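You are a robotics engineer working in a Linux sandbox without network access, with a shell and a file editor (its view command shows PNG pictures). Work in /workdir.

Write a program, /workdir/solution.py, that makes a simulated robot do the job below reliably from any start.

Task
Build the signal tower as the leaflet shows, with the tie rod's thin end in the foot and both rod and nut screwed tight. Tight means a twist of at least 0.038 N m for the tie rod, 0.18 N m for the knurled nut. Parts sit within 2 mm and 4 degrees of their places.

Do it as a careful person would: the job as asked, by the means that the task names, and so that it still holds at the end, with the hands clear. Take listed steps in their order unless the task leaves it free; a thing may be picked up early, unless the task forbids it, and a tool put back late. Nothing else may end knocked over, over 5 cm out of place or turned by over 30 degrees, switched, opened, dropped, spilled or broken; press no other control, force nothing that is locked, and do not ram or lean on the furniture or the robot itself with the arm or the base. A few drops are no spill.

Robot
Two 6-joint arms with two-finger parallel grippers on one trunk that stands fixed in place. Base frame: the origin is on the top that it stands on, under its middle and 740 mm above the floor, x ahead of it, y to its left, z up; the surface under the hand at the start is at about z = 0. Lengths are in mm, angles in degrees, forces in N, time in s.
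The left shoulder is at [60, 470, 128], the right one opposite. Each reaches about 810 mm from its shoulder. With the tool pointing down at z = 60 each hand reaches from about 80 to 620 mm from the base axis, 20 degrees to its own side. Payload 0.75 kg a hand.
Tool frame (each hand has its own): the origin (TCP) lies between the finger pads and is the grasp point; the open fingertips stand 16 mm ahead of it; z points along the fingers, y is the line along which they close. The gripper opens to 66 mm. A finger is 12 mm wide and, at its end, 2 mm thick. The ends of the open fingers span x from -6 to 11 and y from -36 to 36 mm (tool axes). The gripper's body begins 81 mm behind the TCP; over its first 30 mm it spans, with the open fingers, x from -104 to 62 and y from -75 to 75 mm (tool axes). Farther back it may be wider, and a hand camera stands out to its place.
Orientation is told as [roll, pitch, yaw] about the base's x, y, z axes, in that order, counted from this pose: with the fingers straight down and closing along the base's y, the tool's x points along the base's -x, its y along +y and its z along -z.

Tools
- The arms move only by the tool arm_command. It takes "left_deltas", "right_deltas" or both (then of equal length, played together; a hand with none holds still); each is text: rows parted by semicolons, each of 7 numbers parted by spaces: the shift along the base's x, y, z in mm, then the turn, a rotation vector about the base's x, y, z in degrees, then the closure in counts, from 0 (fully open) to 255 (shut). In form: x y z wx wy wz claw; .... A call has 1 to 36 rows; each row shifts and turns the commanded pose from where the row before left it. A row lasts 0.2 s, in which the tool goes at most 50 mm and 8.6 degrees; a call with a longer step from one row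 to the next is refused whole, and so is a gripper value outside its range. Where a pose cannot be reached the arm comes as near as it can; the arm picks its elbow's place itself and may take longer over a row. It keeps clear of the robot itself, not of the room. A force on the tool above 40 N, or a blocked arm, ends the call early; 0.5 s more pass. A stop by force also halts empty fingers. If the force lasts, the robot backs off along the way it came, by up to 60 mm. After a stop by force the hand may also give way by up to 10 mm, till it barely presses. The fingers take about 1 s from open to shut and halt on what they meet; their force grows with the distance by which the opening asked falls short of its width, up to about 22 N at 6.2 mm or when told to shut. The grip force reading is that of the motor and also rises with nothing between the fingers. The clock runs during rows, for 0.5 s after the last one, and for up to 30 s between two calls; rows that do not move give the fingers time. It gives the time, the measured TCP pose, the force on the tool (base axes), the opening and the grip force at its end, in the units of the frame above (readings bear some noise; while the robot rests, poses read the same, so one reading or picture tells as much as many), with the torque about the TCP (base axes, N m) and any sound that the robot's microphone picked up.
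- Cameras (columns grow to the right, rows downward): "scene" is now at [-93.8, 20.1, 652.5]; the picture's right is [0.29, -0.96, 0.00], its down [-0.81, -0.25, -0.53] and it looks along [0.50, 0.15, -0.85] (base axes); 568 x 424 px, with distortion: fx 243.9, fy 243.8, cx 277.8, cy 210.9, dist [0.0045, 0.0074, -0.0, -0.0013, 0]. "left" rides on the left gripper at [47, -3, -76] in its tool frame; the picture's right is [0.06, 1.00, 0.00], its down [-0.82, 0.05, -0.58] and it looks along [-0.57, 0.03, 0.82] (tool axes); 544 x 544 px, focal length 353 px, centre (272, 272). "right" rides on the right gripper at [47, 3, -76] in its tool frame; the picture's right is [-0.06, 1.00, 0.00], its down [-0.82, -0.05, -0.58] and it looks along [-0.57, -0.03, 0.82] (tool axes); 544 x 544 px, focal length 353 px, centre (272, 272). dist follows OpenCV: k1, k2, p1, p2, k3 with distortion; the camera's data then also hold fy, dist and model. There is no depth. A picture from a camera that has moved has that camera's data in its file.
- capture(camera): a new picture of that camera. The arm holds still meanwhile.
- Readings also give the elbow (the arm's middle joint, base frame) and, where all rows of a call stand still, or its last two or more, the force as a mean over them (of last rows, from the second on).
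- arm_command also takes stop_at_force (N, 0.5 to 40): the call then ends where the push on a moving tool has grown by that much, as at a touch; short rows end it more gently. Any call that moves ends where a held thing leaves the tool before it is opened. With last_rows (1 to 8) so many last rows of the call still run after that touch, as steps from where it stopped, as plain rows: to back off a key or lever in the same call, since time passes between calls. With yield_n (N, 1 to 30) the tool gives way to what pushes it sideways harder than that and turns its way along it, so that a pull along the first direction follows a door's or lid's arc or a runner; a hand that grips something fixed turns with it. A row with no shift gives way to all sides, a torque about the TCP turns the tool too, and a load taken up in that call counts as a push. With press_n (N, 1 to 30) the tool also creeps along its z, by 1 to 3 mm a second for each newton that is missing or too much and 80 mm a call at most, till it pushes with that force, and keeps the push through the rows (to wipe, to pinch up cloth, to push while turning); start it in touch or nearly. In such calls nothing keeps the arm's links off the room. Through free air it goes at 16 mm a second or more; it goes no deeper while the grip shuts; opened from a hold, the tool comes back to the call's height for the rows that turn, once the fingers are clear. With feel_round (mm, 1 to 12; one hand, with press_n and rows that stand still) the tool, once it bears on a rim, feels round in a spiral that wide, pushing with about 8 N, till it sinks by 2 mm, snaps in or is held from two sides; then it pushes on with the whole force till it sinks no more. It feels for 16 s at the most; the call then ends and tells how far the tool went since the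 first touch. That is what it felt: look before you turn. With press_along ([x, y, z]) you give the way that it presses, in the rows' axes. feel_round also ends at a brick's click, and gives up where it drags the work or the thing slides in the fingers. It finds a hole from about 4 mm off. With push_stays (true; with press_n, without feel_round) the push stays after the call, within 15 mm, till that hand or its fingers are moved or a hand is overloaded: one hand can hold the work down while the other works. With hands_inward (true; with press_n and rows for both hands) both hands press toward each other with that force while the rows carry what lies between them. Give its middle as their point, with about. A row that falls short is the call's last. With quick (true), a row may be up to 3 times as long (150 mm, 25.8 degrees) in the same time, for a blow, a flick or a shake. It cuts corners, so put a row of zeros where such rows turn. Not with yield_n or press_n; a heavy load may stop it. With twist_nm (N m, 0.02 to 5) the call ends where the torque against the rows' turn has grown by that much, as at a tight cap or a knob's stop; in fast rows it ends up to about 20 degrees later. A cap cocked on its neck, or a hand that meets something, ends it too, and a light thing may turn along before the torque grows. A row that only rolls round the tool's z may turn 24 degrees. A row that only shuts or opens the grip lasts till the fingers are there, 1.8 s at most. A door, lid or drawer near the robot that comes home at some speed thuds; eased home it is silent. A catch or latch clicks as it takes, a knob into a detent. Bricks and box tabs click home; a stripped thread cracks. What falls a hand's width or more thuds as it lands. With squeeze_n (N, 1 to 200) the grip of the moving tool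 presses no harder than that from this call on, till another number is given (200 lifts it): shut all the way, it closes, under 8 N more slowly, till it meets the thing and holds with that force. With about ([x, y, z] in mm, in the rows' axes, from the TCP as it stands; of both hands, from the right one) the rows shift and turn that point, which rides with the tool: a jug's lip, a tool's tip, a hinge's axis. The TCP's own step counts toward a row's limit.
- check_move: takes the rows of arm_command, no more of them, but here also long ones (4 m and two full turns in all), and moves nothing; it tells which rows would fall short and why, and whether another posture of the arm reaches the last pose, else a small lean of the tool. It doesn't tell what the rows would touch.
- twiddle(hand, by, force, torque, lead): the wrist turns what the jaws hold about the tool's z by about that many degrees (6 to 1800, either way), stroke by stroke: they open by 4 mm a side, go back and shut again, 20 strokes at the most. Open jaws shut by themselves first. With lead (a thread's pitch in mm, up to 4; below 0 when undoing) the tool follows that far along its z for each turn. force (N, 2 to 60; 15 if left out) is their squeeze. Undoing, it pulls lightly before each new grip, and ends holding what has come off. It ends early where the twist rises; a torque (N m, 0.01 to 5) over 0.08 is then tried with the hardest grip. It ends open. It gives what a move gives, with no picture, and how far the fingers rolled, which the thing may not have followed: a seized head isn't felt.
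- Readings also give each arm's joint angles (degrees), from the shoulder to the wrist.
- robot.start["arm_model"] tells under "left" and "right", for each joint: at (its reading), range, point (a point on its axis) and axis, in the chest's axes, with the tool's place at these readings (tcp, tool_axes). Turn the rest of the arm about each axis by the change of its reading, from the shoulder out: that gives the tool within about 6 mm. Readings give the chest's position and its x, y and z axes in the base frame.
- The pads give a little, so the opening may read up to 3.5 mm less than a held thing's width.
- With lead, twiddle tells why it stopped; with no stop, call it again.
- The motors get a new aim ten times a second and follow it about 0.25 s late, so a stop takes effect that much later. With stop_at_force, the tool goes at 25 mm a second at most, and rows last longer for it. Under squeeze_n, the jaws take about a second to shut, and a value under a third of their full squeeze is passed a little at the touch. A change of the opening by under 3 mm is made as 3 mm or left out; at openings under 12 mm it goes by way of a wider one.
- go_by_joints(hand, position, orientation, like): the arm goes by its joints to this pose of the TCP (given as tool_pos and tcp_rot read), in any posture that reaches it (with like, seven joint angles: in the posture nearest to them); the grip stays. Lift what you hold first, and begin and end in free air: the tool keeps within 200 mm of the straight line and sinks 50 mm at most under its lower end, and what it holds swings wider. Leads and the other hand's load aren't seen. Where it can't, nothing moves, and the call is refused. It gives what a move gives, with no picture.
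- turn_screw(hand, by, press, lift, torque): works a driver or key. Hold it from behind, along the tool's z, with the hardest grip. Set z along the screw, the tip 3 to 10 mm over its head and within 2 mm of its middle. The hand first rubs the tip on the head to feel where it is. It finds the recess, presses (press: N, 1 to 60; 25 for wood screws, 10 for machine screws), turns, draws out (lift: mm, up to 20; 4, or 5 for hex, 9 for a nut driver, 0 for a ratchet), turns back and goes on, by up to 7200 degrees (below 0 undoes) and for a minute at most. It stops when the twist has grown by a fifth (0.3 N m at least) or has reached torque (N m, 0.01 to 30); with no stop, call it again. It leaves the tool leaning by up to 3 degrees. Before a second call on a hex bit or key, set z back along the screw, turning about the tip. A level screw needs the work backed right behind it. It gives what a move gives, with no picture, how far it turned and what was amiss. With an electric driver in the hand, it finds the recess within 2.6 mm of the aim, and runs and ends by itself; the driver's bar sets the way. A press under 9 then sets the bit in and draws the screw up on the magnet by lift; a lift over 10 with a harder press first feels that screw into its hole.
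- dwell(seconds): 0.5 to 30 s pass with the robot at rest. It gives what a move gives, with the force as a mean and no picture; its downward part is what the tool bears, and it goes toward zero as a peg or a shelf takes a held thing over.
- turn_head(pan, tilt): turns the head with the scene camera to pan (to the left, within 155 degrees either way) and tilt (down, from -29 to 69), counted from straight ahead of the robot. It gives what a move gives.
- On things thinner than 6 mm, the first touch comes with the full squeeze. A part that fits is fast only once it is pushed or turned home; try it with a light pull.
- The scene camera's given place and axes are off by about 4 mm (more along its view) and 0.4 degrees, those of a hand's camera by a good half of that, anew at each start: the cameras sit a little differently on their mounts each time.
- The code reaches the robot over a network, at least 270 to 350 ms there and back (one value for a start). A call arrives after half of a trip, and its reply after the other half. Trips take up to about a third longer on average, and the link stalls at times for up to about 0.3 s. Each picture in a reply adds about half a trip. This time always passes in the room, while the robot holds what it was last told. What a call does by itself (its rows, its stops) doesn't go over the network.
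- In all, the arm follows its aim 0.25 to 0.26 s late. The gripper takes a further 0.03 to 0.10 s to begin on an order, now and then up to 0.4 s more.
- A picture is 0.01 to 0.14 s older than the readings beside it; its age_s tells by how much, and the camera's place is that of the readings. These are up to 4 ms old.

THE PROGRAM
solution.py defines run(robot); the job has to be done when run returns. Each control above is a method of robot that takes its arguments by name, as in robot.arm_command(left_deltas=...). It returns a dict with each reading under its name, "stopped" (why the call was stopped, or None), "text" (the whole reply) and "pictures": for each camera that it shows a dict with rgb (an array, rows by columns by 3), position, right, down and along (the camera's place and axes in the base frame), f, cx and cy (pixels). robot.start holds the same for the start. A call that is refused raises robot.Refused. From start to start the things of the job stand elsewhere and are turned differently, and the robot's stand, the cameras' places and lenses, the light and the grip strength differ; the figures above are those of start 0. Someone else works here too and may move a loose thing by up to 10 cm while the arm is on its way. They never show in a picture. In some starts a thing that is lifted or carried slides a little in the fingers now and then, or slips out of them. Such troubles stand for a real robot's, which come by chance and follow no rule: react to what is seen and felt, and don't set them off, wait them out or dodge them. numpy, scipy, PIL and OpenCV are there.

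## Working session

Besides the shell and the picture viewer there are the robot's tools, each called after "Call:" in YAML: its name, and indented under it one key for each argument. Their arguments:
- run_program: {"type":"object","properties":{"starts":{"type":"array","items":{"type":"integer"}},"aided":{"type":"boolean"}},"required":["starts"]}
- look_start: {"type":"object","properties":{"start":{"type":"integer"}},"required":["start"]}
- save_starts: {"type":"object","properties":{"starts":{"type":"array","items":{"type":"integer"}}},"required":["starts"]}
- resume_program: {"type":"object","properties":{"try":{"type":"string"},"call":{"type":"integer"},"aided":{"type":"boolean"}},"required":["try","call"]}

Start 0 reads:
time_s: 0.0
left_tool_pos: [348.9, 49.4, 225.8]
left_tcp_rot: [1.1, 0.8, -0.4]
left_wrist_force: [-0.3, 1.0, -1.1]
left_moment: [-0.03, 0.01, -0.03]
left_finger_gap: 66.1
left_gripper_force: 0.0
left_joint angles: [55.5, 37.9, 0.0, 33.2, 0.0, 110.3, 55.1]
left_elbow: [190.9, 278.9, 327.9]
right_tool_pos: [352.1, -224.9, 228.7]
right_tcp_rot: [-0.8, 0.8, 0.3]
right_wrist_force: [-0.8, 0.4, 0.3]
right_moment: [0.0, 0.0, 0.02]
right_finger_gap: 66.1
right_gripper_force: 0.0
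right_joint angles: [40.1, 5.0, 0.0, 83.8, -0.1, 92.4, 39.7]
right_elbow: [125.2, -415.0, 422.0]
chest position: [0.0, 0.1, 127.9]
chest axes: [[1.0, -0.0004, 0.0], [0.0004, 1.0, 0.0], [0.0, 0.0, 1.0]]
head pan, tilt: [16.9, 58.3]
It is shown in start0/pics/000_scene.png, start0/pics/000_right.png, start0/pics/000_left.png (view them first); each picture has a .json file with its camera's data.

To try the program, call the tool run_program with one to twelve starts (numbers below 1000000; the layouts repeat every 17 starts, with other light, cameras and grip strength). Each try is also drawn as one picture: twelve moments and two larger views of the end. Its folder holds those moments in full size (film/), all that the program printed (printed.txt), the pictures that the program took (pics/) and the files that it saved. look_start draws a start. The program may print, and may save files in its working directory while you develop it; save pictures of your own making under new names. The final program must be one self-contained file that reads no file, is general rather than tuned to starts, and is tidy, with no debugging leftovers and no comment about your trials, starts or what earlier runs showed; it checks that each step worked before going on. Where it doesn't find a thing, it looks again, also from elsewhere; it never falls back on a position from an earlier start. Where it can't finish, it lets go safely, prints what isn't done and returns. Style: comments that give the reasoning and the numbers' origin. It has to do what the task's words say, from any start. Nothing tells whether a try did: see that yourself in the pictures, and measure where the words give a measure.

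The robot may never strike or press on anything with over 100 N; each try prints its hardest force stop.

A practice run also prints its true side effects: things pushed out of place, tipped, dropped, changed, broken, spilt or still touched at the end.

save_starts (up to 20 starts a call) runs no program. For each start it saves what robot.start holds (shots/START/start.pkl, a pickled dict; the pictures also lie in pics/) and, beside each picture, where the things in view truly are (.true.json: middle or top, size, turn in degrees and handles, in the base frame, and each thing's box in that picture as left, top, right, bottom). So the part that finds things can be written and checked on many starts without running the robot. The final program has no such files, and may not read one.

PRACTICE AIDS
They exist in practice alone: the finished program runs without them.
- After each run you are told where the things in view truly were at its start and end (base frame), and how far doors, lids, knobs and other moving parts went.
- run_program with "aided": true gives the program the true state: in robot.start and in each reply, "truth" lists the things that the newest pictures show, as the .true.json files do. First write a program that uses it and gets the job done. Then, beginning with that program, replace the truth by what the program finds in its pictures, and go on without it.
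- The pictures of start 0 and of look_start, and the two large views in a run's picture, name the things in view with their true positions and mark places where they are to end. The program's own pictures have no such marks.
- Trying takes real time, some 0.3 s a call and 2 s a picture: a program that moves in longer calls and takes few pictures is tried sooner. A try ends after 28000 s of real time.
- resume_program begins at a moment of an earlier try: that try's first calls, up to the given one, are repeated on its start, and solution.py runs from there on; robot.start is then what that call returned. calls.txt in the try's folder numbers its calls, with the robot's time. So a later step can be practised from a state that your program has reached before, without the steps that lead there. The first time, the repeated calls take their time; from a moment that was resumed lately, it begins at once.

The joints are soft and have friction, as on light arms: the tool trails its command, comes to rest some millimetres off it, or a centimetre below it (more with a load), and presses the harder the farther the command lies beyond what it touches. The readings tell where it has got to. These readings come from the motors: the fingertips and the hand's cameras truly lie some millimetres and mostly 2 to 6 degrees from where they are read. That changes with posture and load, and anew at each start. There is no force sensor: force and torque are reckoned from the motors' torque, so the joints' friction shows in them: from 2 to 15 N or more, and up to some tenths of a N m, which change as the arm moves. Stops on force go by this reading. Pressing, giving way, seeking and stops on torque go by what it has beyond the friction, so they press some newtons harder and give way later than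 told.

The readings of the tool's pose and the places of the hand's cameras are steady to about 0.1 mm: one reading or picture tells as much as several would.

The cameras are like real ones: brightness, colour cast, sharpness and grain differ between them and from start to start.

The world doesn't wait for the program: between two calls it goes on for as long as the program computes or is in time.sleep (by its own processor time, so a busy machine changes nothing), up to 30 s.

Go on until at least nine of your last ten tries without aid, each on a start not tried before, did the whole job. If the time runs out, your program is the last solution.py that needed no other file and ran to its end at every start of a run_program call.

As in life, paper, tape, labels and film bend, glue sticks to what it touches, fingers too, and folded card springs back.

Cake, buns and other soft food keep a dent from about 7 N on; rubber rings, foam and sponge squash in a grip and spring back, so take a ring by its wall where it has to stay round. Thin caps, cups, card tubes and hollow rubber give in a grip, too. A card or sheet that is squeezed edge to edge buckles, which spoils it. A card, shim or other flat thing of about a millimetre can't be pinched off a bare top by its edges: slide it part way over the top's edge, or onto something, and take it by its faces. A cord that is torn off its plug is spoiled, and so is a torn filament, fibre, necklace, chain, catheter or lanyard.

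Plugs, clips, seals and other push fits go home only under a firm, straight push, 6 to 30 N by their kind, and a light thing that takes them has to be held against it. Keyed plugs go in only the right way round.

```bash
cd /workdir; ls -laR . | head -50; cat start0/pics/*.json; nproc; free -g; python3 -c "import cv2, scipy, numpy; print(cv2.__version__, scipy.__version__, numpy.__version__)"; pip list 2>/dev/null
```

```text
.:
total 16
drwxr-xr-x  4 agent agent 4096 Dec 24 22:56 .
drwxr-xr-x 22 root  root  4096 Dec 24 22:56 ..
drwxr-xr-x  2 agent agent 4096 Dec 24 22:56 pics
drwxr-xr-x  3 agent agent 4096 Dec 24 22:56 start0

./pics:
total 8
drwxr-xr-x 2 agent agent 4096 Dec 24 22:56 .
drwxr-xr-x 4 agent agent 4096 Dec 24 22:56 ..

./start0:
total 12
drwxr-xr-x 3 agent agent 4096 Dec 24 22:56 .
drwxr-xr-x 4 agent agent 4096 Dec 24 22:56 ..
drwxr-xr-x 2 agent agent 4096 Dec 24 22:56 pics

./start0/pics:
total 1088
drwxr-xr-x 2 agent agent   4096 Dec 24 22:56 .
drwxr-xr-x 3 agent agent   4096 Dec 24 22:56 ..
-rw-r--r-- 1 agent agent    194 Jan  1  1970 000_left.json
-rw-r--r-- 1 agent agent 411049 Jan  1  1970 000_left.png
-rw-r--r-- 1 agent agent    198 Jan  1  1970 000_right.json
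-rw-r--r-- 1 agent agent 306334 Jan  1  1970 000_right.png
-rw-r--r-- 1 agent agent    269 Jan  1  1970 000_scene.json
-rw-r--r-- 1 agent agent 369007 Jan  1  1970 000_scene.png
{"position": [302.6, 46.5, 302.4], "right": [-0.0506, 0.9985, 0.0206], "down": [0.8254, 0.0301, 0.5637], "along": [0.5623, 0.0455, -0.8258], "f": 353.3, "cx": 272.0, "cy": 272.0, "age_s": 0.104}{"position": [306.8, -222.5, 306.4], "right": [0.0563, 0.9983, -0.0147], "down": [0.8248, -0.0382, 0.5641], "along": [0.5626, -0.0439, -0.8256], "f": 353.3, "cx": 272.0, "cy": 272.0, "age_s": 0.104}{"position": [-93.8, 20.1, 652.5], "right": [0.2898, -0.9571, 0.0], "down": [-0.8146, -0.2466, -0.525], "along": [0.5025, 0.1521, -0.8511], "f": 243.9, "cx": 277.8, "cy": 210.9, "fy": 243.8, "dist": [0.0045, 0.0074, -0.0, -0.0013, 0], "model": "radial", "age_s": 0.123}2
               total        used        free      shared  buff/cache   available
Mem:               3           0           3           0           0           3
Swap:              0           0           0
4.12.0 1.16.1 2.3.5
```

View /workdir/start0/pics/000_scene.png

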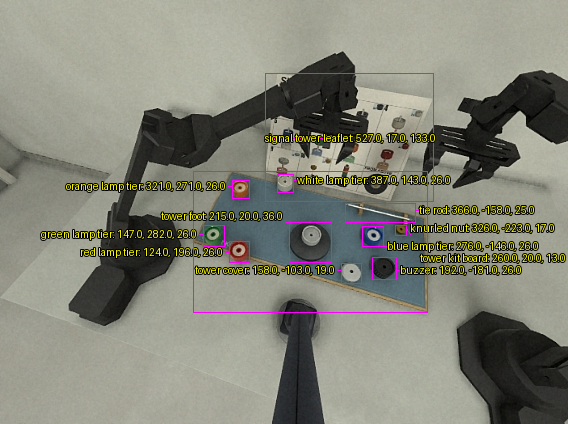

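View /workdir/start0/pics/000_left.png

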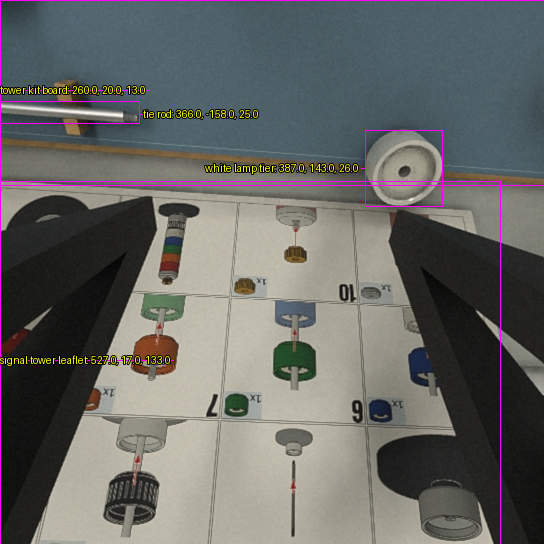

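View /workdir/start0/pics/000_right.png

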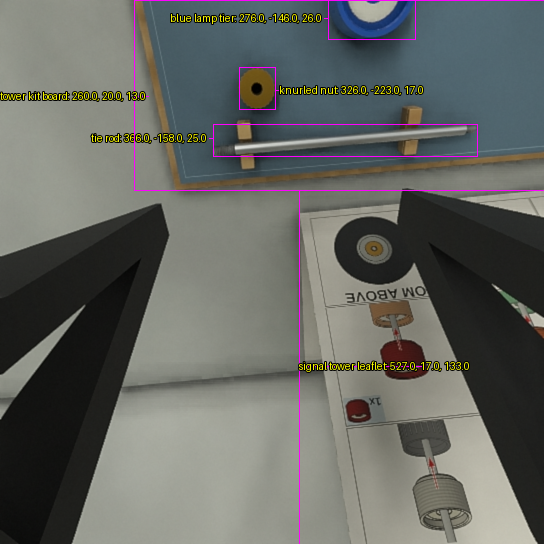

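Call:
save_starts:
  starts: [0,1,2,3,4,5,6,7,8,9,10,11,12,13,14,15,16]

```text
shots/0: start.pkl, pics/000_scene.true.json, pics/000_right.true.json, pics/000_left.true.json
shots/1: start.pkl, pics/000_scene.true.json, pics/000_right.true.json, pics/000_left.true.json
shots/2: start.pkl, pics/000_scene.true.json, pics/000_right.true.json, pics/000_left.true.json
shots/3: start.pkl, pics/000_scene.true.json, pics/000_right.true.json, pics/000_left.true.json
shots/4: start.pkl, pics/000_scene.true.json, pics/000_right.true.json, pics/000_left.true.json
shots/5: start.pkl, pics/000_scene.true.json, pics/000_right.true.json, pics/000_left.true.json
shots/6: start.pkl, pics/000_scene.true.json, pics/000_right.true.json, pics/000_left.true.json
shots/7: start.pkl, pics/000_scene.true.json, pics/000_right.true.json, pics/000_left.true.json
shots/8: start.pkl, pics/000_scene.true.json, pics/000_right.true.json, pics/000_left.true.json
shots/9: start.pkl, pics/000_scene.true.json, pics/000_right.true.json, pics/000_left.true.json
shots/10: start.pkl, pics/000_scene.true.json, pics/000_right.true.json, pics/000_left.true.json
shots/11: start.pkl, pics/000_scene.true.json, pics/000_right.true.json, pics/000_left.true.json
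shots/12: start.pkl, pics/000_scene.true.json, pics/000_right.true.json, pics/000_left.true.json
shots/13: start.pkl, pics/000_scene.true.json, pics/000_right.true.json, pics/000_left.true.json
shots/14: start.pkl, pics/000_scene.true.json, pics/000_right.true.json, pics/000_left.true.json
shots/15: start.pkl, pics/000_scene.true.json, pics/000_right.true.json, pics/000_left.true.json
shots/16: start.pkl, pics/000_scene.true.json, pics/000_right.true.json, pics/000_left.true.json
```

```bash
cd /workdir; ls shots/0 shots/0/pics; cat shots/0/pics/000_scene.true.json; echo; python3 -c "
import pickle, numpy as np
d=pickle.load(open('shots/0/start.pkl','rb'))
for k,v in d.items():
    if k=='pictures':
        for c,p in v.items(): print(c,{kk:(vv if kk!='rgb' else vv.shape) for kk,vv in p.items()})
    else: print(k,':',v)
"
```

```text
shots/0:
pics
start.pkl

shots/0/pics:
000_left.json
000_left.png
000_left.true.json
000_right.json
000_right.png
000_right.true.json
000_scene.json
000_scene.png
000_scene.true.json
{"time_s": 0.0, "things": [{"name": "buzzer", "centre": [192.0, -181.0, 26.0], "size": [50.0, 50.0, 33.0], "yaw": 104.0, "tilt": 0, "foot_top_z": [9.0, 42.0], "box": [372, 257, 396, 279]}, {"name": "white lamp tier", "centre": [387.0, 143.0, 26.0], "size": [50.0, 50.0, 33.0], "yaw": 0.0, "tilt": 0, "foot_top_z": [9.0, 42.0], "box": [277, 174, 293, 192]}, {"name": "blue lamp tier", "centre": [276.0, -146.0, 26.0], "size": [50.0, 50.0, 33.0], "yaw": -109.0, "tilt": 0, "foot_top_z": [9.0, 42.0], "box": [362, 226, 383, 246]}, {"name": "green lamp tier", "centre": [147.0, 282.0, 26.0], "size": [50.0, 50.0, 33.0], "yaw": 152.0, "tilt": 0, "foot_top_z": [9.0, 42.0], "box": [203, 225, 224, 246]}, {"name": "orange lamp tier", "centre": [321.0, 271.0, 26.0], "size": [50.0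, 50.0, 33.0], "yaw": -134.0, "tilt": 0, "foot_top_z": [9.0, 42.0], "box": [232, 180, 249, 198]}, {"name": "red lamp tier", "centre": [124.0, 196.0, 26.0], "size": [50.0, 50.0, 33.0], "yaw": 111.0, "tilt": 0, "foot_top_z": [9.0, 42.0], "box": [229, 241, 249, 262]}, {"name": "tower cover", "centre": [158.0, -103.0, 19.0], "size": [50.0, 50.0, 19.0], "yaw": -56.0, "tilt": 0, "foot_top_z": [9.0, 28.0], "box": [341, 263, 361, 283]}, {"name": "tie rod", "centre": [366.0, -158.0, 25.0], "size": [8.0, 8.0, 204.0], "yaw": 0.0, "tilt": 90, "foot_top_z": [20.0, 30.0], "box": [345, 203, 415, 222]}, {"name": "knurled nut", "centre": [326.0, -223.0, 17.0], "size": [26.0, 26.0, 16.0], "yaw": 97.0, "tilt": 0, "foot_top_z": [9.0, 25.0], "box": [395, 225, 406, 235]}, {"name": "signal tower leaflet", "centre": [527.0, 17.0, 133.0], "size": [420.0, 193.0, 265.0], "yaw": -90.0, "tilt": 0, "foot_top_z": [0.0, 265.0], "box": [265, 73, 433, 201]}, {"name": "tower kit board", "centre": [260.0, 20.0, 13.0], "size": [640.0, 280.0, 25.0], "yaw": -90.0, "tilt": 0, "foot_top_z": [0.0, 25.0], "box": [193, 171, 427, 312]}, {"name": "tower foot", "centre": [215.0, 20.0, 36.0], "size": [116.0, 116.0, 54.0], "yaw": -90.0, "tilt": 0, "foot_top_z": [9.0, 63.0], "box": [289, 222, 331, 262]}]}
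stopped : None
text : time_s: 0.0
left_tool_pos: [348.9, 49.4, 225.8]
left_tcp_rot: [1.1, 0.8, -0.4]
left_wrist_force: [-0.3, 1.0, -1.1]
left_moment: [-0.03, 0.01, -0.03]
left_finger_gap: 66.1
left_gripper_force: 0.0
left_joint angles: [55.5, 37.9, 0.0, 33.2, 0.0, 110.3, 55.1]
left_elbow: [190.9, 278.9, 327.9]
right_tool_pos: [352.1, -224.9, 228.7]
right_tcp_rot: [-0.8, 0.8, 0.3]
right_wrist_force: [-0.8, 0.4, 0.3]
right_moment: [0.0, 0.0, 0.02]
right_finger_gap: 66.1
right_gripper_force: 0.0
right_joint angles: [40.1, 5.0, 0.0, 83.8, -0.1, 92.4, 39.7]
right_elbow: [125.2, -415.0, 422.0]
chest position: [0.0, 0.1, 127.9]
chest axes: [[1.0, -0.0004, 0.0], [0.0004, 1.0, 0.0], [0.0, 0.0, 1.0]]
head pan, tilt: [16.9, 58.3]
time_s : 0.0
left_tool_pos : [348.9, 49.4, 225.8]
left_tcp_rot : [1.1, 0.8, -0.4]
left_wrist_force : [-0.3, 1.0, -1.1]
left_moment : [-0.03, 0.01, -0.03]
left_finger_gap : 66.1
left_gripper_force : 0.0
left_joint angles : [55.5, 37.9, 0.0, 33.2, 0.0, 110.3, 55.1]
left_elbow : [190.9, 278.9, 327.9]
right_tool_pos : [352.1, -224.9, 228.7]
right_tcp_rot : [-0.8, 0.8, 0.3]
right_wrist_force : [-0.8, 0.4, 0.3]
right_moment : [0.0, 0.0, 0.02]
right_finger_gap : 66.1
right_gripper_force : 0.0
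right_joint angles : [40.1, 5.0, 0.0, 83.8, -0.1, 92.4, 39.7]
right_elbow : [125.2, -415.0, 422.0]
chest position : [0.0, 0.1, 127.9]
chest axes : [[1.0, -0.0004, 0.0], [0.0004, 1.0, 0.0], [0.0, 0.0, 1.0]]
head pan, tilt : [16.9, 58.3]
scene {'position': array([-93.8,  20.1, 652.5]), 'right': array([ 0.2898, -0.9571,  0.    ]), 'down': array([-0.8146, -0.2466, -0.525 ]), 'along': array([ 0.5025,  0.1521, -0.8511]), 'f': 243.9, 'cx': 277.8, 'cy': 210.9, 'fy': 243.8, 'dist': array([ 0.0045,  0.0074, -0.    , -0.0013,  0.    ]), 'model': 'radial', 'age_s': 0.123, 'rgb': (424, 568, 3)}
right {'position': array([ 306.8, -222.5,  306.4]), 'right': array([ 0.0563,  0.9983, -0.0147]), 'down': array([ 0.8248, -0.0382,  0.5641]), 'along': array([ 0.5626, -0.0439, -0.8256]), 'f': 353.3, 'cx': 272.0, 'cy': 272.0, 'age_s': 0.104, 'rgb': (544, 544, 3)}
left {'position': array([302.6,  46.5, 302.4]), 'right': array([-0.0506,  0.9985,  0.0206]), 'down': array([0.8254, 0.0301, 0.5637]), 'along': array([ 0.5623,  0.0455, -0.8258]), 'f': 353.3, 'cx': 272.0, 'cy': 272.0, 'age_s': 0.104, 'rgb': (544, 544, 3)}
arm_model : {'left': {'at': [55.5, 37.88, 0.0, 33.22, 0.04, 110.32, 55.05], 'range': [[-175.0, 175.0], [-104.0, 70.0], [0.0, 0.0], [2.0, 178.0], [-175.0, 175.0], [-105.0, 126.0], [-175.0, 175.0]], 'point': [[60.0, 470.0, -48.0], [60.0, 470.0, 0.0], [60.0, 470.0, 0.0], [190.9, 279.4, 200.3], [298.1, 123.5, 265.1], [351.7, 45.5, 297.4], [350.2, 47.6, 192.7]], 'axis': [[0.0, 0.0, -1.0], [0.8242, 0.5663, 0.0], [0.0, 0.0, 0.0], [0.8242, 0.5663, 0.0], [-0.5358, 0.7797, -0.324], [0.8243, 0.5662, -0.0006], [0.0145, -0.02, 0.9997]], 'slides': [False, False, False, False, False, False, False], 'tcp': [348.9, 49.5, 97.8], 'tool_axes': [[-0.9999, 0.0072, 0.0138], [0.0074, 0.9998, 0.0199], [-0.0137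, 0.02, -0.9997]]}, 'right': {'at': [40.07, 4.96, 0.0, 83.77, -0.09, 92.39, 39.73], 'range': [[-175.0, 175.0], [-104.0, 70.0], [0.0, 0.0], [2.0, 178.0], [-175.0, 175.0], [-105.0, 126.0], [-175.0, 175.0]], 'point': [[60.0, -470.0, -48.0], [60.0, -470.0, 0.0], [60.0, -470.0, 0.0], [125.3, -415.1, 293.8], [278.3, -286.4, 298.2], [354.8, -222.0, 300.4], [353.3, -223.5, 195.7]], 'axis': [[0.0, 0.0, 1.0], [-0.6437, 0.7653, 0.0], [0.0, 0.0, 0.0], [-0.6437, 0.7653, 0.0], [0.7651, 0.6435, 0.0221], [-0.6436, 0.7653, -0.0016], [-0.014, -0.0138, -0.9998]], 'slides': [False, False, False, False, False, False, False], 'tcp': [352.1, -224.8, 100.7], 'tool_axes': [[-0.9999, -0.0049, 0.0133], [-0.0051, 0.9999, -0.0138], [-0.0132, -0.0138, -0.9998]]}}
```

```bash
cd /workdir; python3 -c "
import json
for s in range(17):
    d=json.load(open(f'shots/{s}/pics/000_scene.true.json'))
    print('--',s)
    print('  '+'; '.join(f\"{t['name'].replace(' lamp tier','').replace('tower ','')} {t['centre'][0]:.0f},{t['centre'][1]:.0f},{t['centre'][2]:.0f} y{t['yaw']:.0f} {'x'.join(str(int(v)) for v in t['size'])}\" for t in d['things']))
"
python3 -c "
import pickle, numpy as np, cv2
ims=[]
for s in range(17):
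    d=pickle.load(open(f'/workdir/shots/{s}/start.pkl','rb'))
    print(s,d['left_tool_pos'],d['left_tcp_rot'],d['right_tool_pos'],d['head pan, tilt'],d['pictures']['scene']['position'],d['chest position'], d['pictures']['scene']['f'], d['pictures']['left']['f'], d['pictures']['right']['f'],d['arm_model']['left']['point'][1])
    ims.append(d['pictures']['scene']['rgb'][...,::-1])
ims.append(ims[0]*0)
for k in range(2):
    cv2.imwrite(f'/workdir/pics/m{k}.png',np.vstack([np.hstack(ims[9*k+3*i:9*k+3*i+3]) for i in range(3)]))
"
```

```text
-- 0
  buzzer 192,-181,26 y104 50x50x33; white 387,143,26 y0 50x50x33; blue 276,-146,26 y-109 50x50x33; green 147,282,26 y152 50x50x33; orange 321,271,26 y-134 50x50x33; red 124,196,26 y111 50x50x33; cover 158,-103,19 y-56 50x50x19; tie rod 366,-158,25 y0 8x8x204; knurled nut 326,-223,17 y97 26x26x16; signal leaflet 527,17,133 y-90 420x193x265; kit board 260,20,13 y-90 640x280x25; foot 215,20,36 y-90 116x116x54
-- 1
  buzzer 105,-297,26 y37 50x50x33; white 338,148,26 y173 50x50x33; blue 194,-135,26 y-170 50x50x33; green 99,318,26 y65 50x50x33; orange 207,284,26 y143 50x50x33; red 72,212,26 y149 50x50x33; cover 53,-123,14 y-169 50x50x19; tie rod 316,-158,25 y0 8x8x204; knurled nut 188,-252,17 y0 26x26x16; signal leaflet 481,26,133 y-90 420x193x265; kit board 210,20,13 y-90 640x280x25; foot 165,20,36 y-90 116x116x54
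-- 2
  buzzer 88,-304,26 y50 50x50x33; white 295,99,26 y57 50x50x33; blue 243,-147,26 y149 50x50x33; green 111,146,26 y12 50x50x33; orange 247,197,26 y178 50x50x33; red 113,287,26 y101 50x50x33; cover 107,-167,19 y-143 50x50x19; tie rod 316,-208,25 y0 8x8x204; knurled nut 170,62,17 y166 26x26x16; signal leaflet 475,-30,133 y-90 420x193x265; foot 165,-30,36 y-90 116x116x54; kit board 210,-30,13 y-90 640x280x25
-- 3
  buzzer 193,-395,26 y164 50x50x33; white 391,-32,26 y124 50x50x33; blue 326,-291,26 y-112 50x50x33; green 179,148,26 y135 50x50x33; orange 342,261,21 y94 50x50x33; red 240,70,26 y-90 50x50x33; cover 173,36,19 y6 50x50x19; tie rod 416,-258,25 y0 8x8x204; knurled nut 293,-363,17 y147 26x26x16; foot 265,-80,36 y-90 116x116x54; kit board 310,-80,13 y-90 640x280x25; signal leaflet 577,-79,133 y-91 420x193x265
-- 4
  buzzer 137,-294,26 y81 50x50x33; white 274,14,26 y-7 50x50x33; blue 215,-141,26 y38 50x50x33; green 57,253,22 y-152 50x50x33; orange 272,242,26 y159 50x50x33; red 55,133,22 y-98 50x50x33; cover 124,-198,19 y15 50x50x19; tie rod 316,-208,25 y0 8x8x204; knurled nut 201,-322,17 y51 26x26x16
-- 5
  buzzer 211,-193,26 y89 50x50x33; white 321,170,26 y10 50x50x33; blue 436,40,26 y96 50x50x33; green 176,347,26 y62 50x50x33; orange 253,286,26 y-93 50x50x33; red 176,-38,26 y-94 50x50x33; cover 164,190,17 y166 50x50x19; tie rod 416,-108,25 y0 8x8x204; knurled nut 468,-202,13 y-95 26x26x16; foot 265,70,36 y-90 116x116x54; kit board 310,70,13 y-90 640x280x25; signal leaflet 575,70,133 y-90 420x193x265
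-- 6
  buzzer 151,-256,21 y173 50x50x33; white 321,-101,26 y69 50x50x33; blue 372,72,26 y107 50x50x33; green 149,244,21 y117 50x50x33; orange 411,362,18 y89 50x50x33; red 202,143,26 y-54 50x50x33; cover 186,-147,19 y35 50x50x19; tie rod 416,-158,25 y0 8x8x204; knurled nut 302,-310,10 y-160 26x26x16; foot 265,20,36 y-90 116x116x54; kit board 310,20,13 y-90 640x280x25; signal leaflet 575,22,133 y-89 420x193x265
-- 7
  buzzer 131,-288,26 y-103 50x50x33; white 305,132,26 y-18 50x50x33; blue 338,5,26 y179 50x50x33; green 133,320,26 y135 50x50x33; orange 308,377,17 y165 50x50x33; red 145,229,26 y64 50x50x33; cover 180,-161,19 y165 50x50x19; tie rod 366,-158,25 y0 8x8x204; knurled nut 331,-248,17 y95 26x26x16; signal leaflet 529,1,133 y-90 420x193x265; kit board 260,20,13 y-90 640x280x25; foot 215,20,36 y-90 116x116x54
-- 8
  buzzer 245,-339,26 y90 50x50x33; white 400,57,26 y-14 50x50x33; blue 374,-56,26 y50 50x50x33; green 179,135,26 y101 50x50x33; orange 316,238,26 y77 50x50x33; red 197,304,22 y24 50x50x33; cover 72,-209,10 y-49 50x50x19; tie rod 416,-208,25 y0 8x8x204; knurled nut 313,-328,17 y97 26x26x16; foot 265,-30,36 y-90 116x116x54; kit board 310,-30,13 y-90 640x280x25; signal leaflet 575,-30,133 y-90 420x193x265
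-- 9
  buzzer 146,-269,26 y78 50x50x33; white 274,0,26 y-140 50x50x33; blue 299,94,26 y52 50x50x33; green 107,308,26 y74 50x50x33; orange 301,337,26 y76 50x50x33; red 93,143,26 y68 50x50x33; cover 98,-88,19 y35 50x50x19; tie rod 316,-158,25 y0 8x8x204; knurled nut 255,-261,17 y-27 26x26x16; signal leaflet 475,38,133 y-91 420x193x265; kit board 210,20,13 y-90 640x280x25; foot 165,20,36 y-90 116x116x54
-- 10
  buzzer 55,-220,22 y26 50x50x33; white 324,30,26 y-46 50x50x33; blue 264,-75,26 y101 50x50x33; green 53,136,21 y-146 50x50x33; orange 289,333,26 y-77 50x50x33; red 15,227,17 y-113 50x50x33; cover 75,-103,19 y-23 50x50x19; tie rod 316,-158,25 y0 8x8x204; knurled nut 234,-331,8 y75 26x26x16; signal leaflet 473,-31,133 y-90 420x193x265; kit board 210,20,13 y-90 640x280x25; foot 165,20,36 y-90 116x116x54
-- 11
  buzzer 189,-280,26 y-32 50x50x33; white 325,188,26 y-174 50x50x33; blue 362,-169,26 y76 50x50x33; green 198,194,26 y-47 50x50x33; orange 288,307,21 y12 50x50x33; red 241,100,26 y-113 50x50x33; cover 161,94,16 y-111 50x50x19; tie rod 416,-208,25 y0 8x8x204; knurled nut 268,-338,17 y-119 26x26x16; foot 265,-30,36 y-90 116x116x54; kit board 310,-30,13 y-90 640x280x25; signal leaflet 567,-30,133 y-90 420x193x265
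-- 12
  buzzer 106,-265,26 y112 50x50x33; white 335,104,26 y82 50x50x33; blue 237,-105,26 y59 50x50x33; green 92,240,26 y12 50x50x33; orange 222,245,26 y42 50x50x33; red 80,162,26 y-111 50x50x33; cover 154,-82,19 y-167 50x50x19; tie rod 316,-158,25 y0 8x8x204; knurled nut 203,-226,17 y-54 26x26x16; kit board 210,20,13 y-90 640x280x25; foot 165,20,36 y-90 116x116x54; signal leaflet 483,8,133 y-90 420x193x265
-- 13
  buzzer 230,-215,26 y27 50x50x33; white 378,37,26 y-14 50x50x33; blue 397,161,26 y-101 50x50x33; green 214,352,26 y-52 50x50x33; orange 416,345,26 y-49 50x50x33; red 197,246,26 y-105 50x50x33; cover 178,-83,19 y-103 50x50x19; tie rod 416,-108,25 y0 8x8x204; knurled nut 296,-226,17 y116 26x26x16; foot 265,70,36 y-90 116x116x54; kit board 310,70,13 y-90 640x280x25; signal leaflet 572,77,133 y-91 420x193x265
-- 14
  buzzer 239,-361,23 y11 50x50x33; white 370,56,26 y-153 50x50x33; blue 324,-198,26 y-7 50x50x33; green 197,243,26 y-19 50x50x33; orange 386,222,26 y-61 50x50x33; red 189,102,26 y-77 50x50x33; cover 163,-162,16 y115 50x50x19; tie rod 416,-208,25 y0 8x8x204; knurled nut 359,-262,17 y8 26x26x16
-- 15
  buzzer 216,-331,26 y19 50x50x33; white 362,111,26 y-166 50x50x33; blue 408,-40,26 y7 50x50x33; green 93,150,17 y28 50x50x33; orange 253,250,26 y-115 50x50x33; red 198,92,26 y87 50x50x33; cover 67,-167,10 y158 50x50x19; tie rod 416,-208,25 y0 8x8x204; knurled nut 274,-261,17 y84 26x26x16; foot 265,-30,36 y-90 116x116x54; kit board 310,-30,13 y-90 640x280x25; signal leaflet 575,-30,133 y-90 420x193x265
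-- 16
  buzzer 156,-216,22 y105 50x50x33; white 427,116,26 y-171 50x50x33; blue 310,-118,26 y-19 50x50x33; green 213,404,22 y64 50x50x33; orange 319,336,26 y73 50x50x33; red 156,223,22 y-108 50x50x33; cover 182,-68,19 y-96 50x50x19; tie rod 416,-108,25 y0 8x8x204; knurled nut 305,-262,11 y76 26x26x16; foot 265,70,36 y-90 116x116x54; kit board 310,70,13 y-90 640x280x25; signal leaflet 571,69,133 y-90 420x193x265
0 [348.9, 49.4, 225.8] [1.1, 0.8, -0.4] [352.1, -224.9, 228.7] [16.9, 58.3] [-93.8  20.1 652.5] [0.0, 0.1, 127.9] 243.9 353.3 353.3 [60.0, 470.0, 0.0]
1 [394.8, 471.6, 222.5] [-0.1, 1.2, -0.1] [319.2, -335.4, 230.1] [-3.6, 68.6] [-103.5   -3.5  641.2] [-0.2, 0.2, 128.0] 278.3 353.3 353.3 [60.0, 470.0, 0.0]
2 [287.5, 25.5, 256.1] [1.1, 0.5, -0.5] [298.1, -294.0, 329.2] [-9.2, 65.8] [-100.6   -9.5  644.1] [0.1, 0.2, 128.1] 300.3 353.3 353.3 [60.0, 470.0, 0.0]
3 [394.6, 471.3, 201.8] [-0.1, 1.1, -0.1] [293.1, -299.0, 326.3] [-7.8, 64.1] [-98.2  -8.5 645.9] [-0.0, -0.0, 128.1] 234.6 353.3 353.3 [60.0, 470.0, 0.0]
4 [395.6, 471.6, 255.2] [-0.1, 1.1, 0.0] [353.0, -440.7, 262.4] [-9.4, 68.8] [-104.4   -9.2  641.1] [-0.0, 0.1, 128.0] 289.7 353.3 353.3 [60.0, 470.0, 0.0]
5 [343.8, 237.6, 253.0] [0.7, 0.9, -0.2] [339.2, -91.6, 227.2] [15.2, 60.2] [-95.3  17.6 650.2] [-0.1, -0.1, 127.9] 279.2 353.3 353.3 [60.0, 470.0, 0.0]
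6 [334.1, 112.5, 226.9] [1.0, 0.9, -0.4] [357.3, -215.9, 228.5] [-0.8, 68.1] [-102.9   -0.8  641.7] [-0.1, -0.0, 128.3] 288.0 353.3 353.3 [60.0, 470.0, 0.0]
7 [347.6, 59.2, 226.4] [1.1, 0.8, -0.4] [300.3, -185.9, 284.7] [6.5, 63.5] [-97.3   7.1 646.5] [0.1, 0.2, 128.1] 237.3 353.3 353.3 [60.0, 470.0, 0.0]
8 [394.8, 470.4, 222.9] [0.0, 1.2, -0.3] [363.0, -357.1, 229.4] [-6.8, 61.4] [-94.9  -7.7 648.9] [0.1, 0.1, 128.2] 292.1 353.3 353.3 [60.0, 470.0, 0.0]
9 [333.9, 113.9, 227.0] [1.0, 0.8, -0.3] [318.5, -150.5, 228.3] [2.3, 65.1] [-98.9   2.5 644.8] [-0.0, 0.2, 127.9] 287.6 353.3 353.3 [60.0, 470.0, 0.0]
10 [287.9, 6.2, 226.2] [1.2, 0.6, -0.5] [282.4, -212.8, 289.5] [-3.2, 65.0] [-98.8  -3.4 644.9] [-0.1, 0.0, 128.0] 257.4 353.3 353.3 [60.0, 470.0, 0.0]
11 [344.3, 78.6, 226.4] [1.1, 0.8, -0.4] [350.2, -226.9, 228.7] [-4.3, 62.6] [-96.   -4.7 647.5] [0.0, 0.2, 128.0] 251.0 353.3 353.3 [60.0, 470.0, 0.0]
12 [286.7, 22.1, 226.2] [1.2, 0.6, -0.5] [358.9, -339.2, 296.7] [-3.7, 63.4] [-96.9  -4.1 646.6] [0.1, 0.3, 128.1] 242.2 353.3 353.3 [60.0, 470.0, 0.0]
13 [315.7, 159.9, 228.2] [0.9, 0.8, -0.3] [328.4, -127.8, 259.3] [3.0, 61.9] [-95.1   3.4 648.3] [0.1, 0.1, 128.0] 241.3 353.3 353.3 [60.0, 470.0, 0.0]
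14 [394.6, 469.5, 202.0] [0.1, 1.1, -0.1] [328.0, -390.7, 337.2] [-10.8, 63.2] [-97.7 -11.9 646.8] [-0.0, 0.1, 128.1] 279.0 353.3 353.3 [60.0, 470.0, 0.0]
15 [395.5, 468.2, 271.0] [0.2, 1.2, -0.1] [346.4, -302.9, 277.3] [7.5, 68.8] [-104.1    7.4  641. ] [0.0, -0.0, 128.1] 232.2 353.3 353.3 [60.0, 470.0, 0.0]
16 [340.2, 92.1, 226.8] [1.1, 0.8, -0.4] [293.6, -196.5, 262.5] [11.2, 60.7] [-94.9  12.9 649.6] [-0.0, 0.0, 128.0] 290.5 353.3 353.3 [60.0, 470.0, 0.0]
```

View /workdir/pics/m0.png

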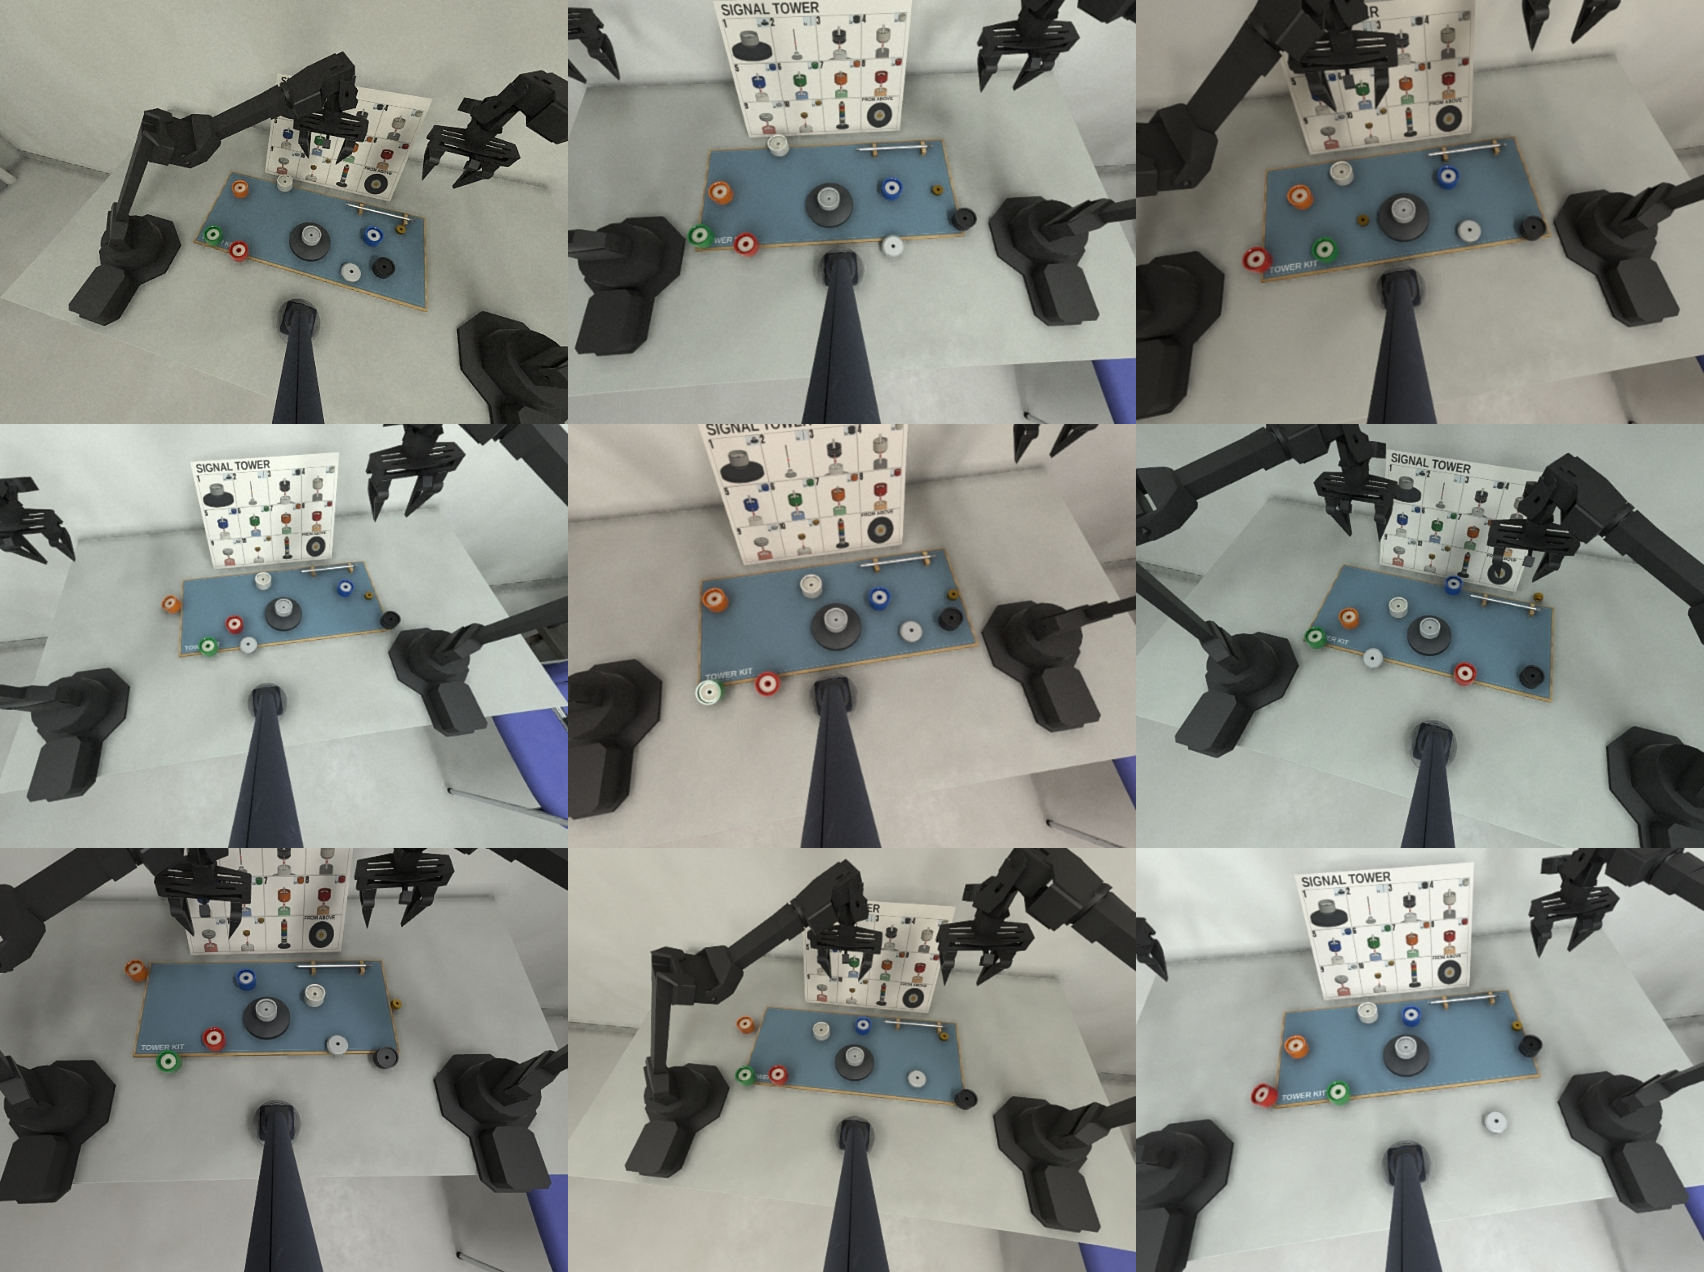

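```bash
cd /workdir; python3 -c "
import json
for s in range(17):
    d=json.load(open(f'shots/{s}/pics/000_scene.true.json'))
    for t in d['things']:
        if t['tilt'] not in (0,) and t['name']!='tie rod' or set(t)-{'name','centre','size','yaw','tilt','foot_top_z','box'}: print(s,t)
"; cat shots/4/pics/000_scene.true.json; cat shots/14/pics/000_scene.true.json
```

```text
1 {'name': 'tower cover', 'centre': [53.0, -123.0, 14.0], 'size': [50.0, 50.0, 19.0], 'yaw': -169.0, 'tilt': 15, 'foot_top_z': [-3.0, 31.0], 'box': [314, 235, 336, 257]}
3 {'name': 'orange lamp tier', 'centre': [342.0, 261.0, 21.0], 'size': [50.0, 50.0, 33.0], 'yaw': 94.0, 'tilt': 14, 'foot_top_z': [-2.0, 43.0], 'box': [161, 171, 182, 189]}
4 {'name': 'green lamp tier', 'centre': [57.0, 253.0, 22.0], 'size': [50.0, 50.0, 33.0], 'yaw': -152.0, 'tilt': 19, 'foot_top_z': [-5.0, 49.0], 'box': [127, 255, 158, 280]}
4 {'name': 'red lamp tier', 'centre': [55.0, 133.0, 22.0], 'size': [50.0, 50.0, 33.0], 'yaw': -98.0, 'tilt': 18, 'foot_top_z': [-3.0, 46.0], 'box': [187, 248, 213, 272]}
5 {'name': 'tower cover', 'centre': [164.0, 190.0, 17.0], 'size': [50.0, 50.0, 19.0], 'yaw': 166.0, 'tilt': 25, 'foot_top_z': [-5.0, 38.0], 'box': [227, 224, 248, 244]}
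5 {'name': 'knurled nut', 'centre': [468.0, -202.0, 13.0], 'size': [26.0, 26.0, 16.0], 'yaw': -95.0, 'tilt': 90, 'foot_top_z': [0.0, 27.0], 'box': [397, 169, 407, 177]}
6 {'name': 'buzzer', 'centre': [151.0, -256.0, 21.0], 'size': [50.0, 50.0, 33.0], 'yaw': 173.0, 'tilt': 15, 'foot_top_z': [-2.0, 44.0], 'box': [373, 198, 399, 221]}
6 {'name': 'green lamp tier', 'centre': [149.0, 244.0, 21.0], 'size': [50.0, 50.0, 33.0], 'yaw': 117.0, 'tilt': 14, 'foot_top_z': [-3.0, 45.0], 'box': [156, 202, 182, 225]}
6 {'name': 'orange lamp tier', 'centre': [411.0, 362.0, 18.0], 'size': [50.0, 50.0, 33.0], 'yaw': 89.0, 'tilt': 4, 'foot_top_z': [0.0, 36.0], 'box': [125, 111, 149, 134]}
6 {'name': 'knurled nut', 'centre': [302.0, -310.0, 10.0], 'size': [26.0, 26.0, 16.0], 'yaw': -160.0, 'tilt': 13, 'foot_top_z': [-2.0, 21.0], 'box': [390, 151, 402, 162]}
8 {'name': 'red lamp tier', 'centre': [197.0, 304.0, 22.0], 'size': [50.0, 50.0, 33.0], 'yaw': 24.0, 'tilt': 18, 'foot_top_z': [-4.0, 48.0], 'box': [115, 235, 142, 260]}
10 {'name': 'buzzer', 'centre': [55.0, -220.0, 22.0], 'size': [50.0, 50.0, 33.0], 'yaw': 26.0, 'tilt': 18, 'foot_top_z': [-4.0, 47.0], 'box': [350, 246, 375, 267]}
10 {'name': 'green lamp tier', 'centre': [53.0, 136.0, 21.0], 'size': [50.0, 50.0, 33.0], 'yaw': -146.0, 'tilt': 16, 'foot_top_z': [-4.0, 47.0], 'box': [206, 255, 229, 276]}
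10 {'name': 'knurled nut', 'centre': [234.0, -331.0, 8.0], 'size': [26.0, 26.0, 16.0], 'yaw': 75.0, 'tilt': 180, 'foot_top_z': [0.0, 16.0], 'box': [382, 189, 392, 199]}
11 {'name': 'orange lamp tier', 'centre': [288.0, 307.0, 21.0], 'size': [50.0, 50.0, 33.0], 'yaw': 12.0, 'tilt': 16, 'foot_top_z': [-3.0, 45.0], 'box': [152, 190, 173, 209]}
11 {'name': 'tower cover', 'centre': [161.0, 94.0, 16.0], 'size': [50.0, 50.0, 19.0], 'yaw': -111.0, 'tilt': 21, 'foot_top_z': [-5.0, 36.0], 'box': [228, 228, 247, 246]}
14 {'name': 'buzzer', 'centre': [239.0, -361.0, 23.0], 'size': [50.0, 50.0, 33.0], 'yaw': 11.0, 'tilt': 22, 'foot_top_z': [-4.0, 49.0], 'box': [370, 172, 393, 194]}
14 {'name': 'tower cover', 'centre': [163.0, -162.0, 16.0], 'size': [50.0, 50.0, 19.0], 'yaw': 115.0, 'tilt': 23, 'foot_top_z': [-5.0, 38.0], 'box': [305, 213, 325, 233]}
16 {'name': 'buzzer', 'centre': [156.0, -216.0, 22.0], 'size': [50.0, 50.0, 33.0], 'yaw': 105.0, 'tilt': 19, 'foot_top_z': [-4.0, 47.0], 'box': [385, 259, 411, 282]}
16 {'name': 'green lamp tier', 'centre': [213.0, 404.0, 22.0], 'size': [50.0, 50.0, 33.0], 'yaw': 64.0, 'tilt': 18, 'foot_top_z': [-4.0, 48.0], 'box': [134, 191, 158, 213]}
16 {'name': 'red lamp tier', 'centre': [156.0, 223.0, 22.0], 'size': [50.0, 50.0, 33.0], 'yaw': -108.0, 'tilt': 19, 'foot_top_z': [-4.0, 48.0], 'box': [197, 224, 221, 246]}
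16 {'name': 'knurled nut', 'centre': [305.0, -262.0, 11.0], 'size': [26.0, 26.0, 16.0], 'yaw': 76.0, 'tilt': 33, 'foot_top_z': [-5.0, 27.0], 'box': [409, 213, 420, 223]}
{"time_s": 0.0, "things": [{"name": "buzzer", "centre": [137.0, -294.0, 26.0], "size": [50.0, 50.0, 33.0], "yaw": 81.0, "tilt": 0, "foot_top_z": [9.0, 42.0], "box": [370, 182, 396, 207]}, {"name": "white lamp tier", "centre": [274.0, 14.0, 26.0], "size": [50.0, 50.0, 33.0], "yaw": -7.0, "tilt": 0, "foot_top_z": [9.0, 42.0], "box": [232, 151, 254, 174]}, {"name": "blue lamp tier", "centre": [215.0, -141.0, 26.0], "size": [50.0, 50.0, 33.0], "yaw": 38.0, "tilt": 0, "foot_top_z": [9.0, 42.0], "box": [301, 163, 323, 186]}, {"name": "green lamp tier", "centre": [57.0, 253.0, 22.0], "size": [50.0, 50.0, 33.0], "yaw": -152.0, "tilt": 19, "foot_top_z": [-5.0, 49.0], "box": [127, 255, 158, 280]}, {"name": "orange lamp tier", "centre": [272.0, 242.0, 26.0], "size": [50.0, 50.0, 33.0], "yaw": 159.0, "tilt": 0, "foot_top_z": [9.0, 42.0], "box": [135, 164, 161, 188]}, {"name": "red lamp tier", "centre": [55.0, 133.0, 22.0], "size": [50.0, 50.0, 33.0], "yaw": -98.0, "tilt": 18, "foot_top_z": [-3.0, 46.0], "box": [187, 248, 213, 272]}, {"name": "tower cover", "centre": [124.0, -198.0, 19.0], "size": [50.0, 50.0, 19.0], "yaw": 15.0, "tilt": 0, "foot_top_z": [9.0, 28.0], "box": [332, 197, 354, 218]}, {"name": "tie rod", "centre": [316.0, -208.0, 25.0], "size": [8.0, 8.0, 204.0], "yaw": 0.0, "tilt": 90, "foot_top_z": [20.0, 30.0], "box": [289, 130, 368, 143]}, {"name": "knurled nut", "centre": [201.0, -322.0, 17.0], "size": [26.0, 26.0, 16.0], "yaw": 51.0, "tilt": 0, "foot_top_z": [9.0, 25.0], "box": [379, 165, 391, 177]}]}{"time_s": 0.0, "things": [{"name": "buzzer", "centre": [239.0, -361.0, 23.0], "size": [50.0, 50.0,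 33.0], "yaw": 11.0, "tilt": 22, "foot_top_z": [-4.0, 49.0], "box": [370, 172, 393, 194]}, {"name": "white lamp tier", "centre": [370.0, 56.0, 26.0], "size": [50.0, 50.0, 33.0], "yaw": -153.0, "tilt": 0, "foot_top_z": [9.0, 42.0], "box": [208, 155, 228, 176]}, {"name": "blue lamp tier", "centre": [324.0, -198.0, 26.0], "size": [50.0, 50.0, 33.0], "yaw": -7.0, "tilt": 0, "foot_top_z": [9.0, 42.0], "box": [304, 155, 323, 176]}, {"name": "green lamp tier", "centre": [197.0, 243.0, 26.0], "size": [50.0, 50.0, 33.0], "yaw": -19.0, "tilt": 0, "foot_top_z": [9.0, 42.0], "box": [131, 224, 158, 249]}, {"name": "orange lamp tier", "centre": [386.0, 222.0, 26.0], "size": [50.0, 50.0, 33.0], "yaw": -61.0, "tilt": 0, "foot_top_z": [9.0, 42.0], "box": [143, 159, 167, 181]}, {"name": "red lamp tier", "centre": [189.0, 102.0, 26.0], "size": [50.0, 50.0, 33.0], "yaw": -77.0, "tilt": 0, "foot_top_z": [9.0, 42.0], "box": [194, 217, 217, 241]}, {"name": "tower cover", "centre": [163.0, -162.0, 16.0], "size": [50.0, 50.0, 19.0], "yaw": 115.0, "tilt": 23, "foot_top_z": [-5.0, 38.0], "box": [305, 213, 325, 233]}, {"name": "tie rod", "centre": [416.0, -208.0, 25.0], "size": [8.0, 8.0, 204.0], "yaw": 0.0, "tilt": 90, "foot_top_z": [20.0, 30.0], "box": [274, 133, 344, 146]}, {"name": "knurled nut", "centre": [359.0, -262.0, 17.0], "size": [26.0, 26.0, 16.0], "yaw": 8.0, "tilt": 0, "foot_top_z": [9.0, 25.0], "box": [327, 149, 337, 159]}]}
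```

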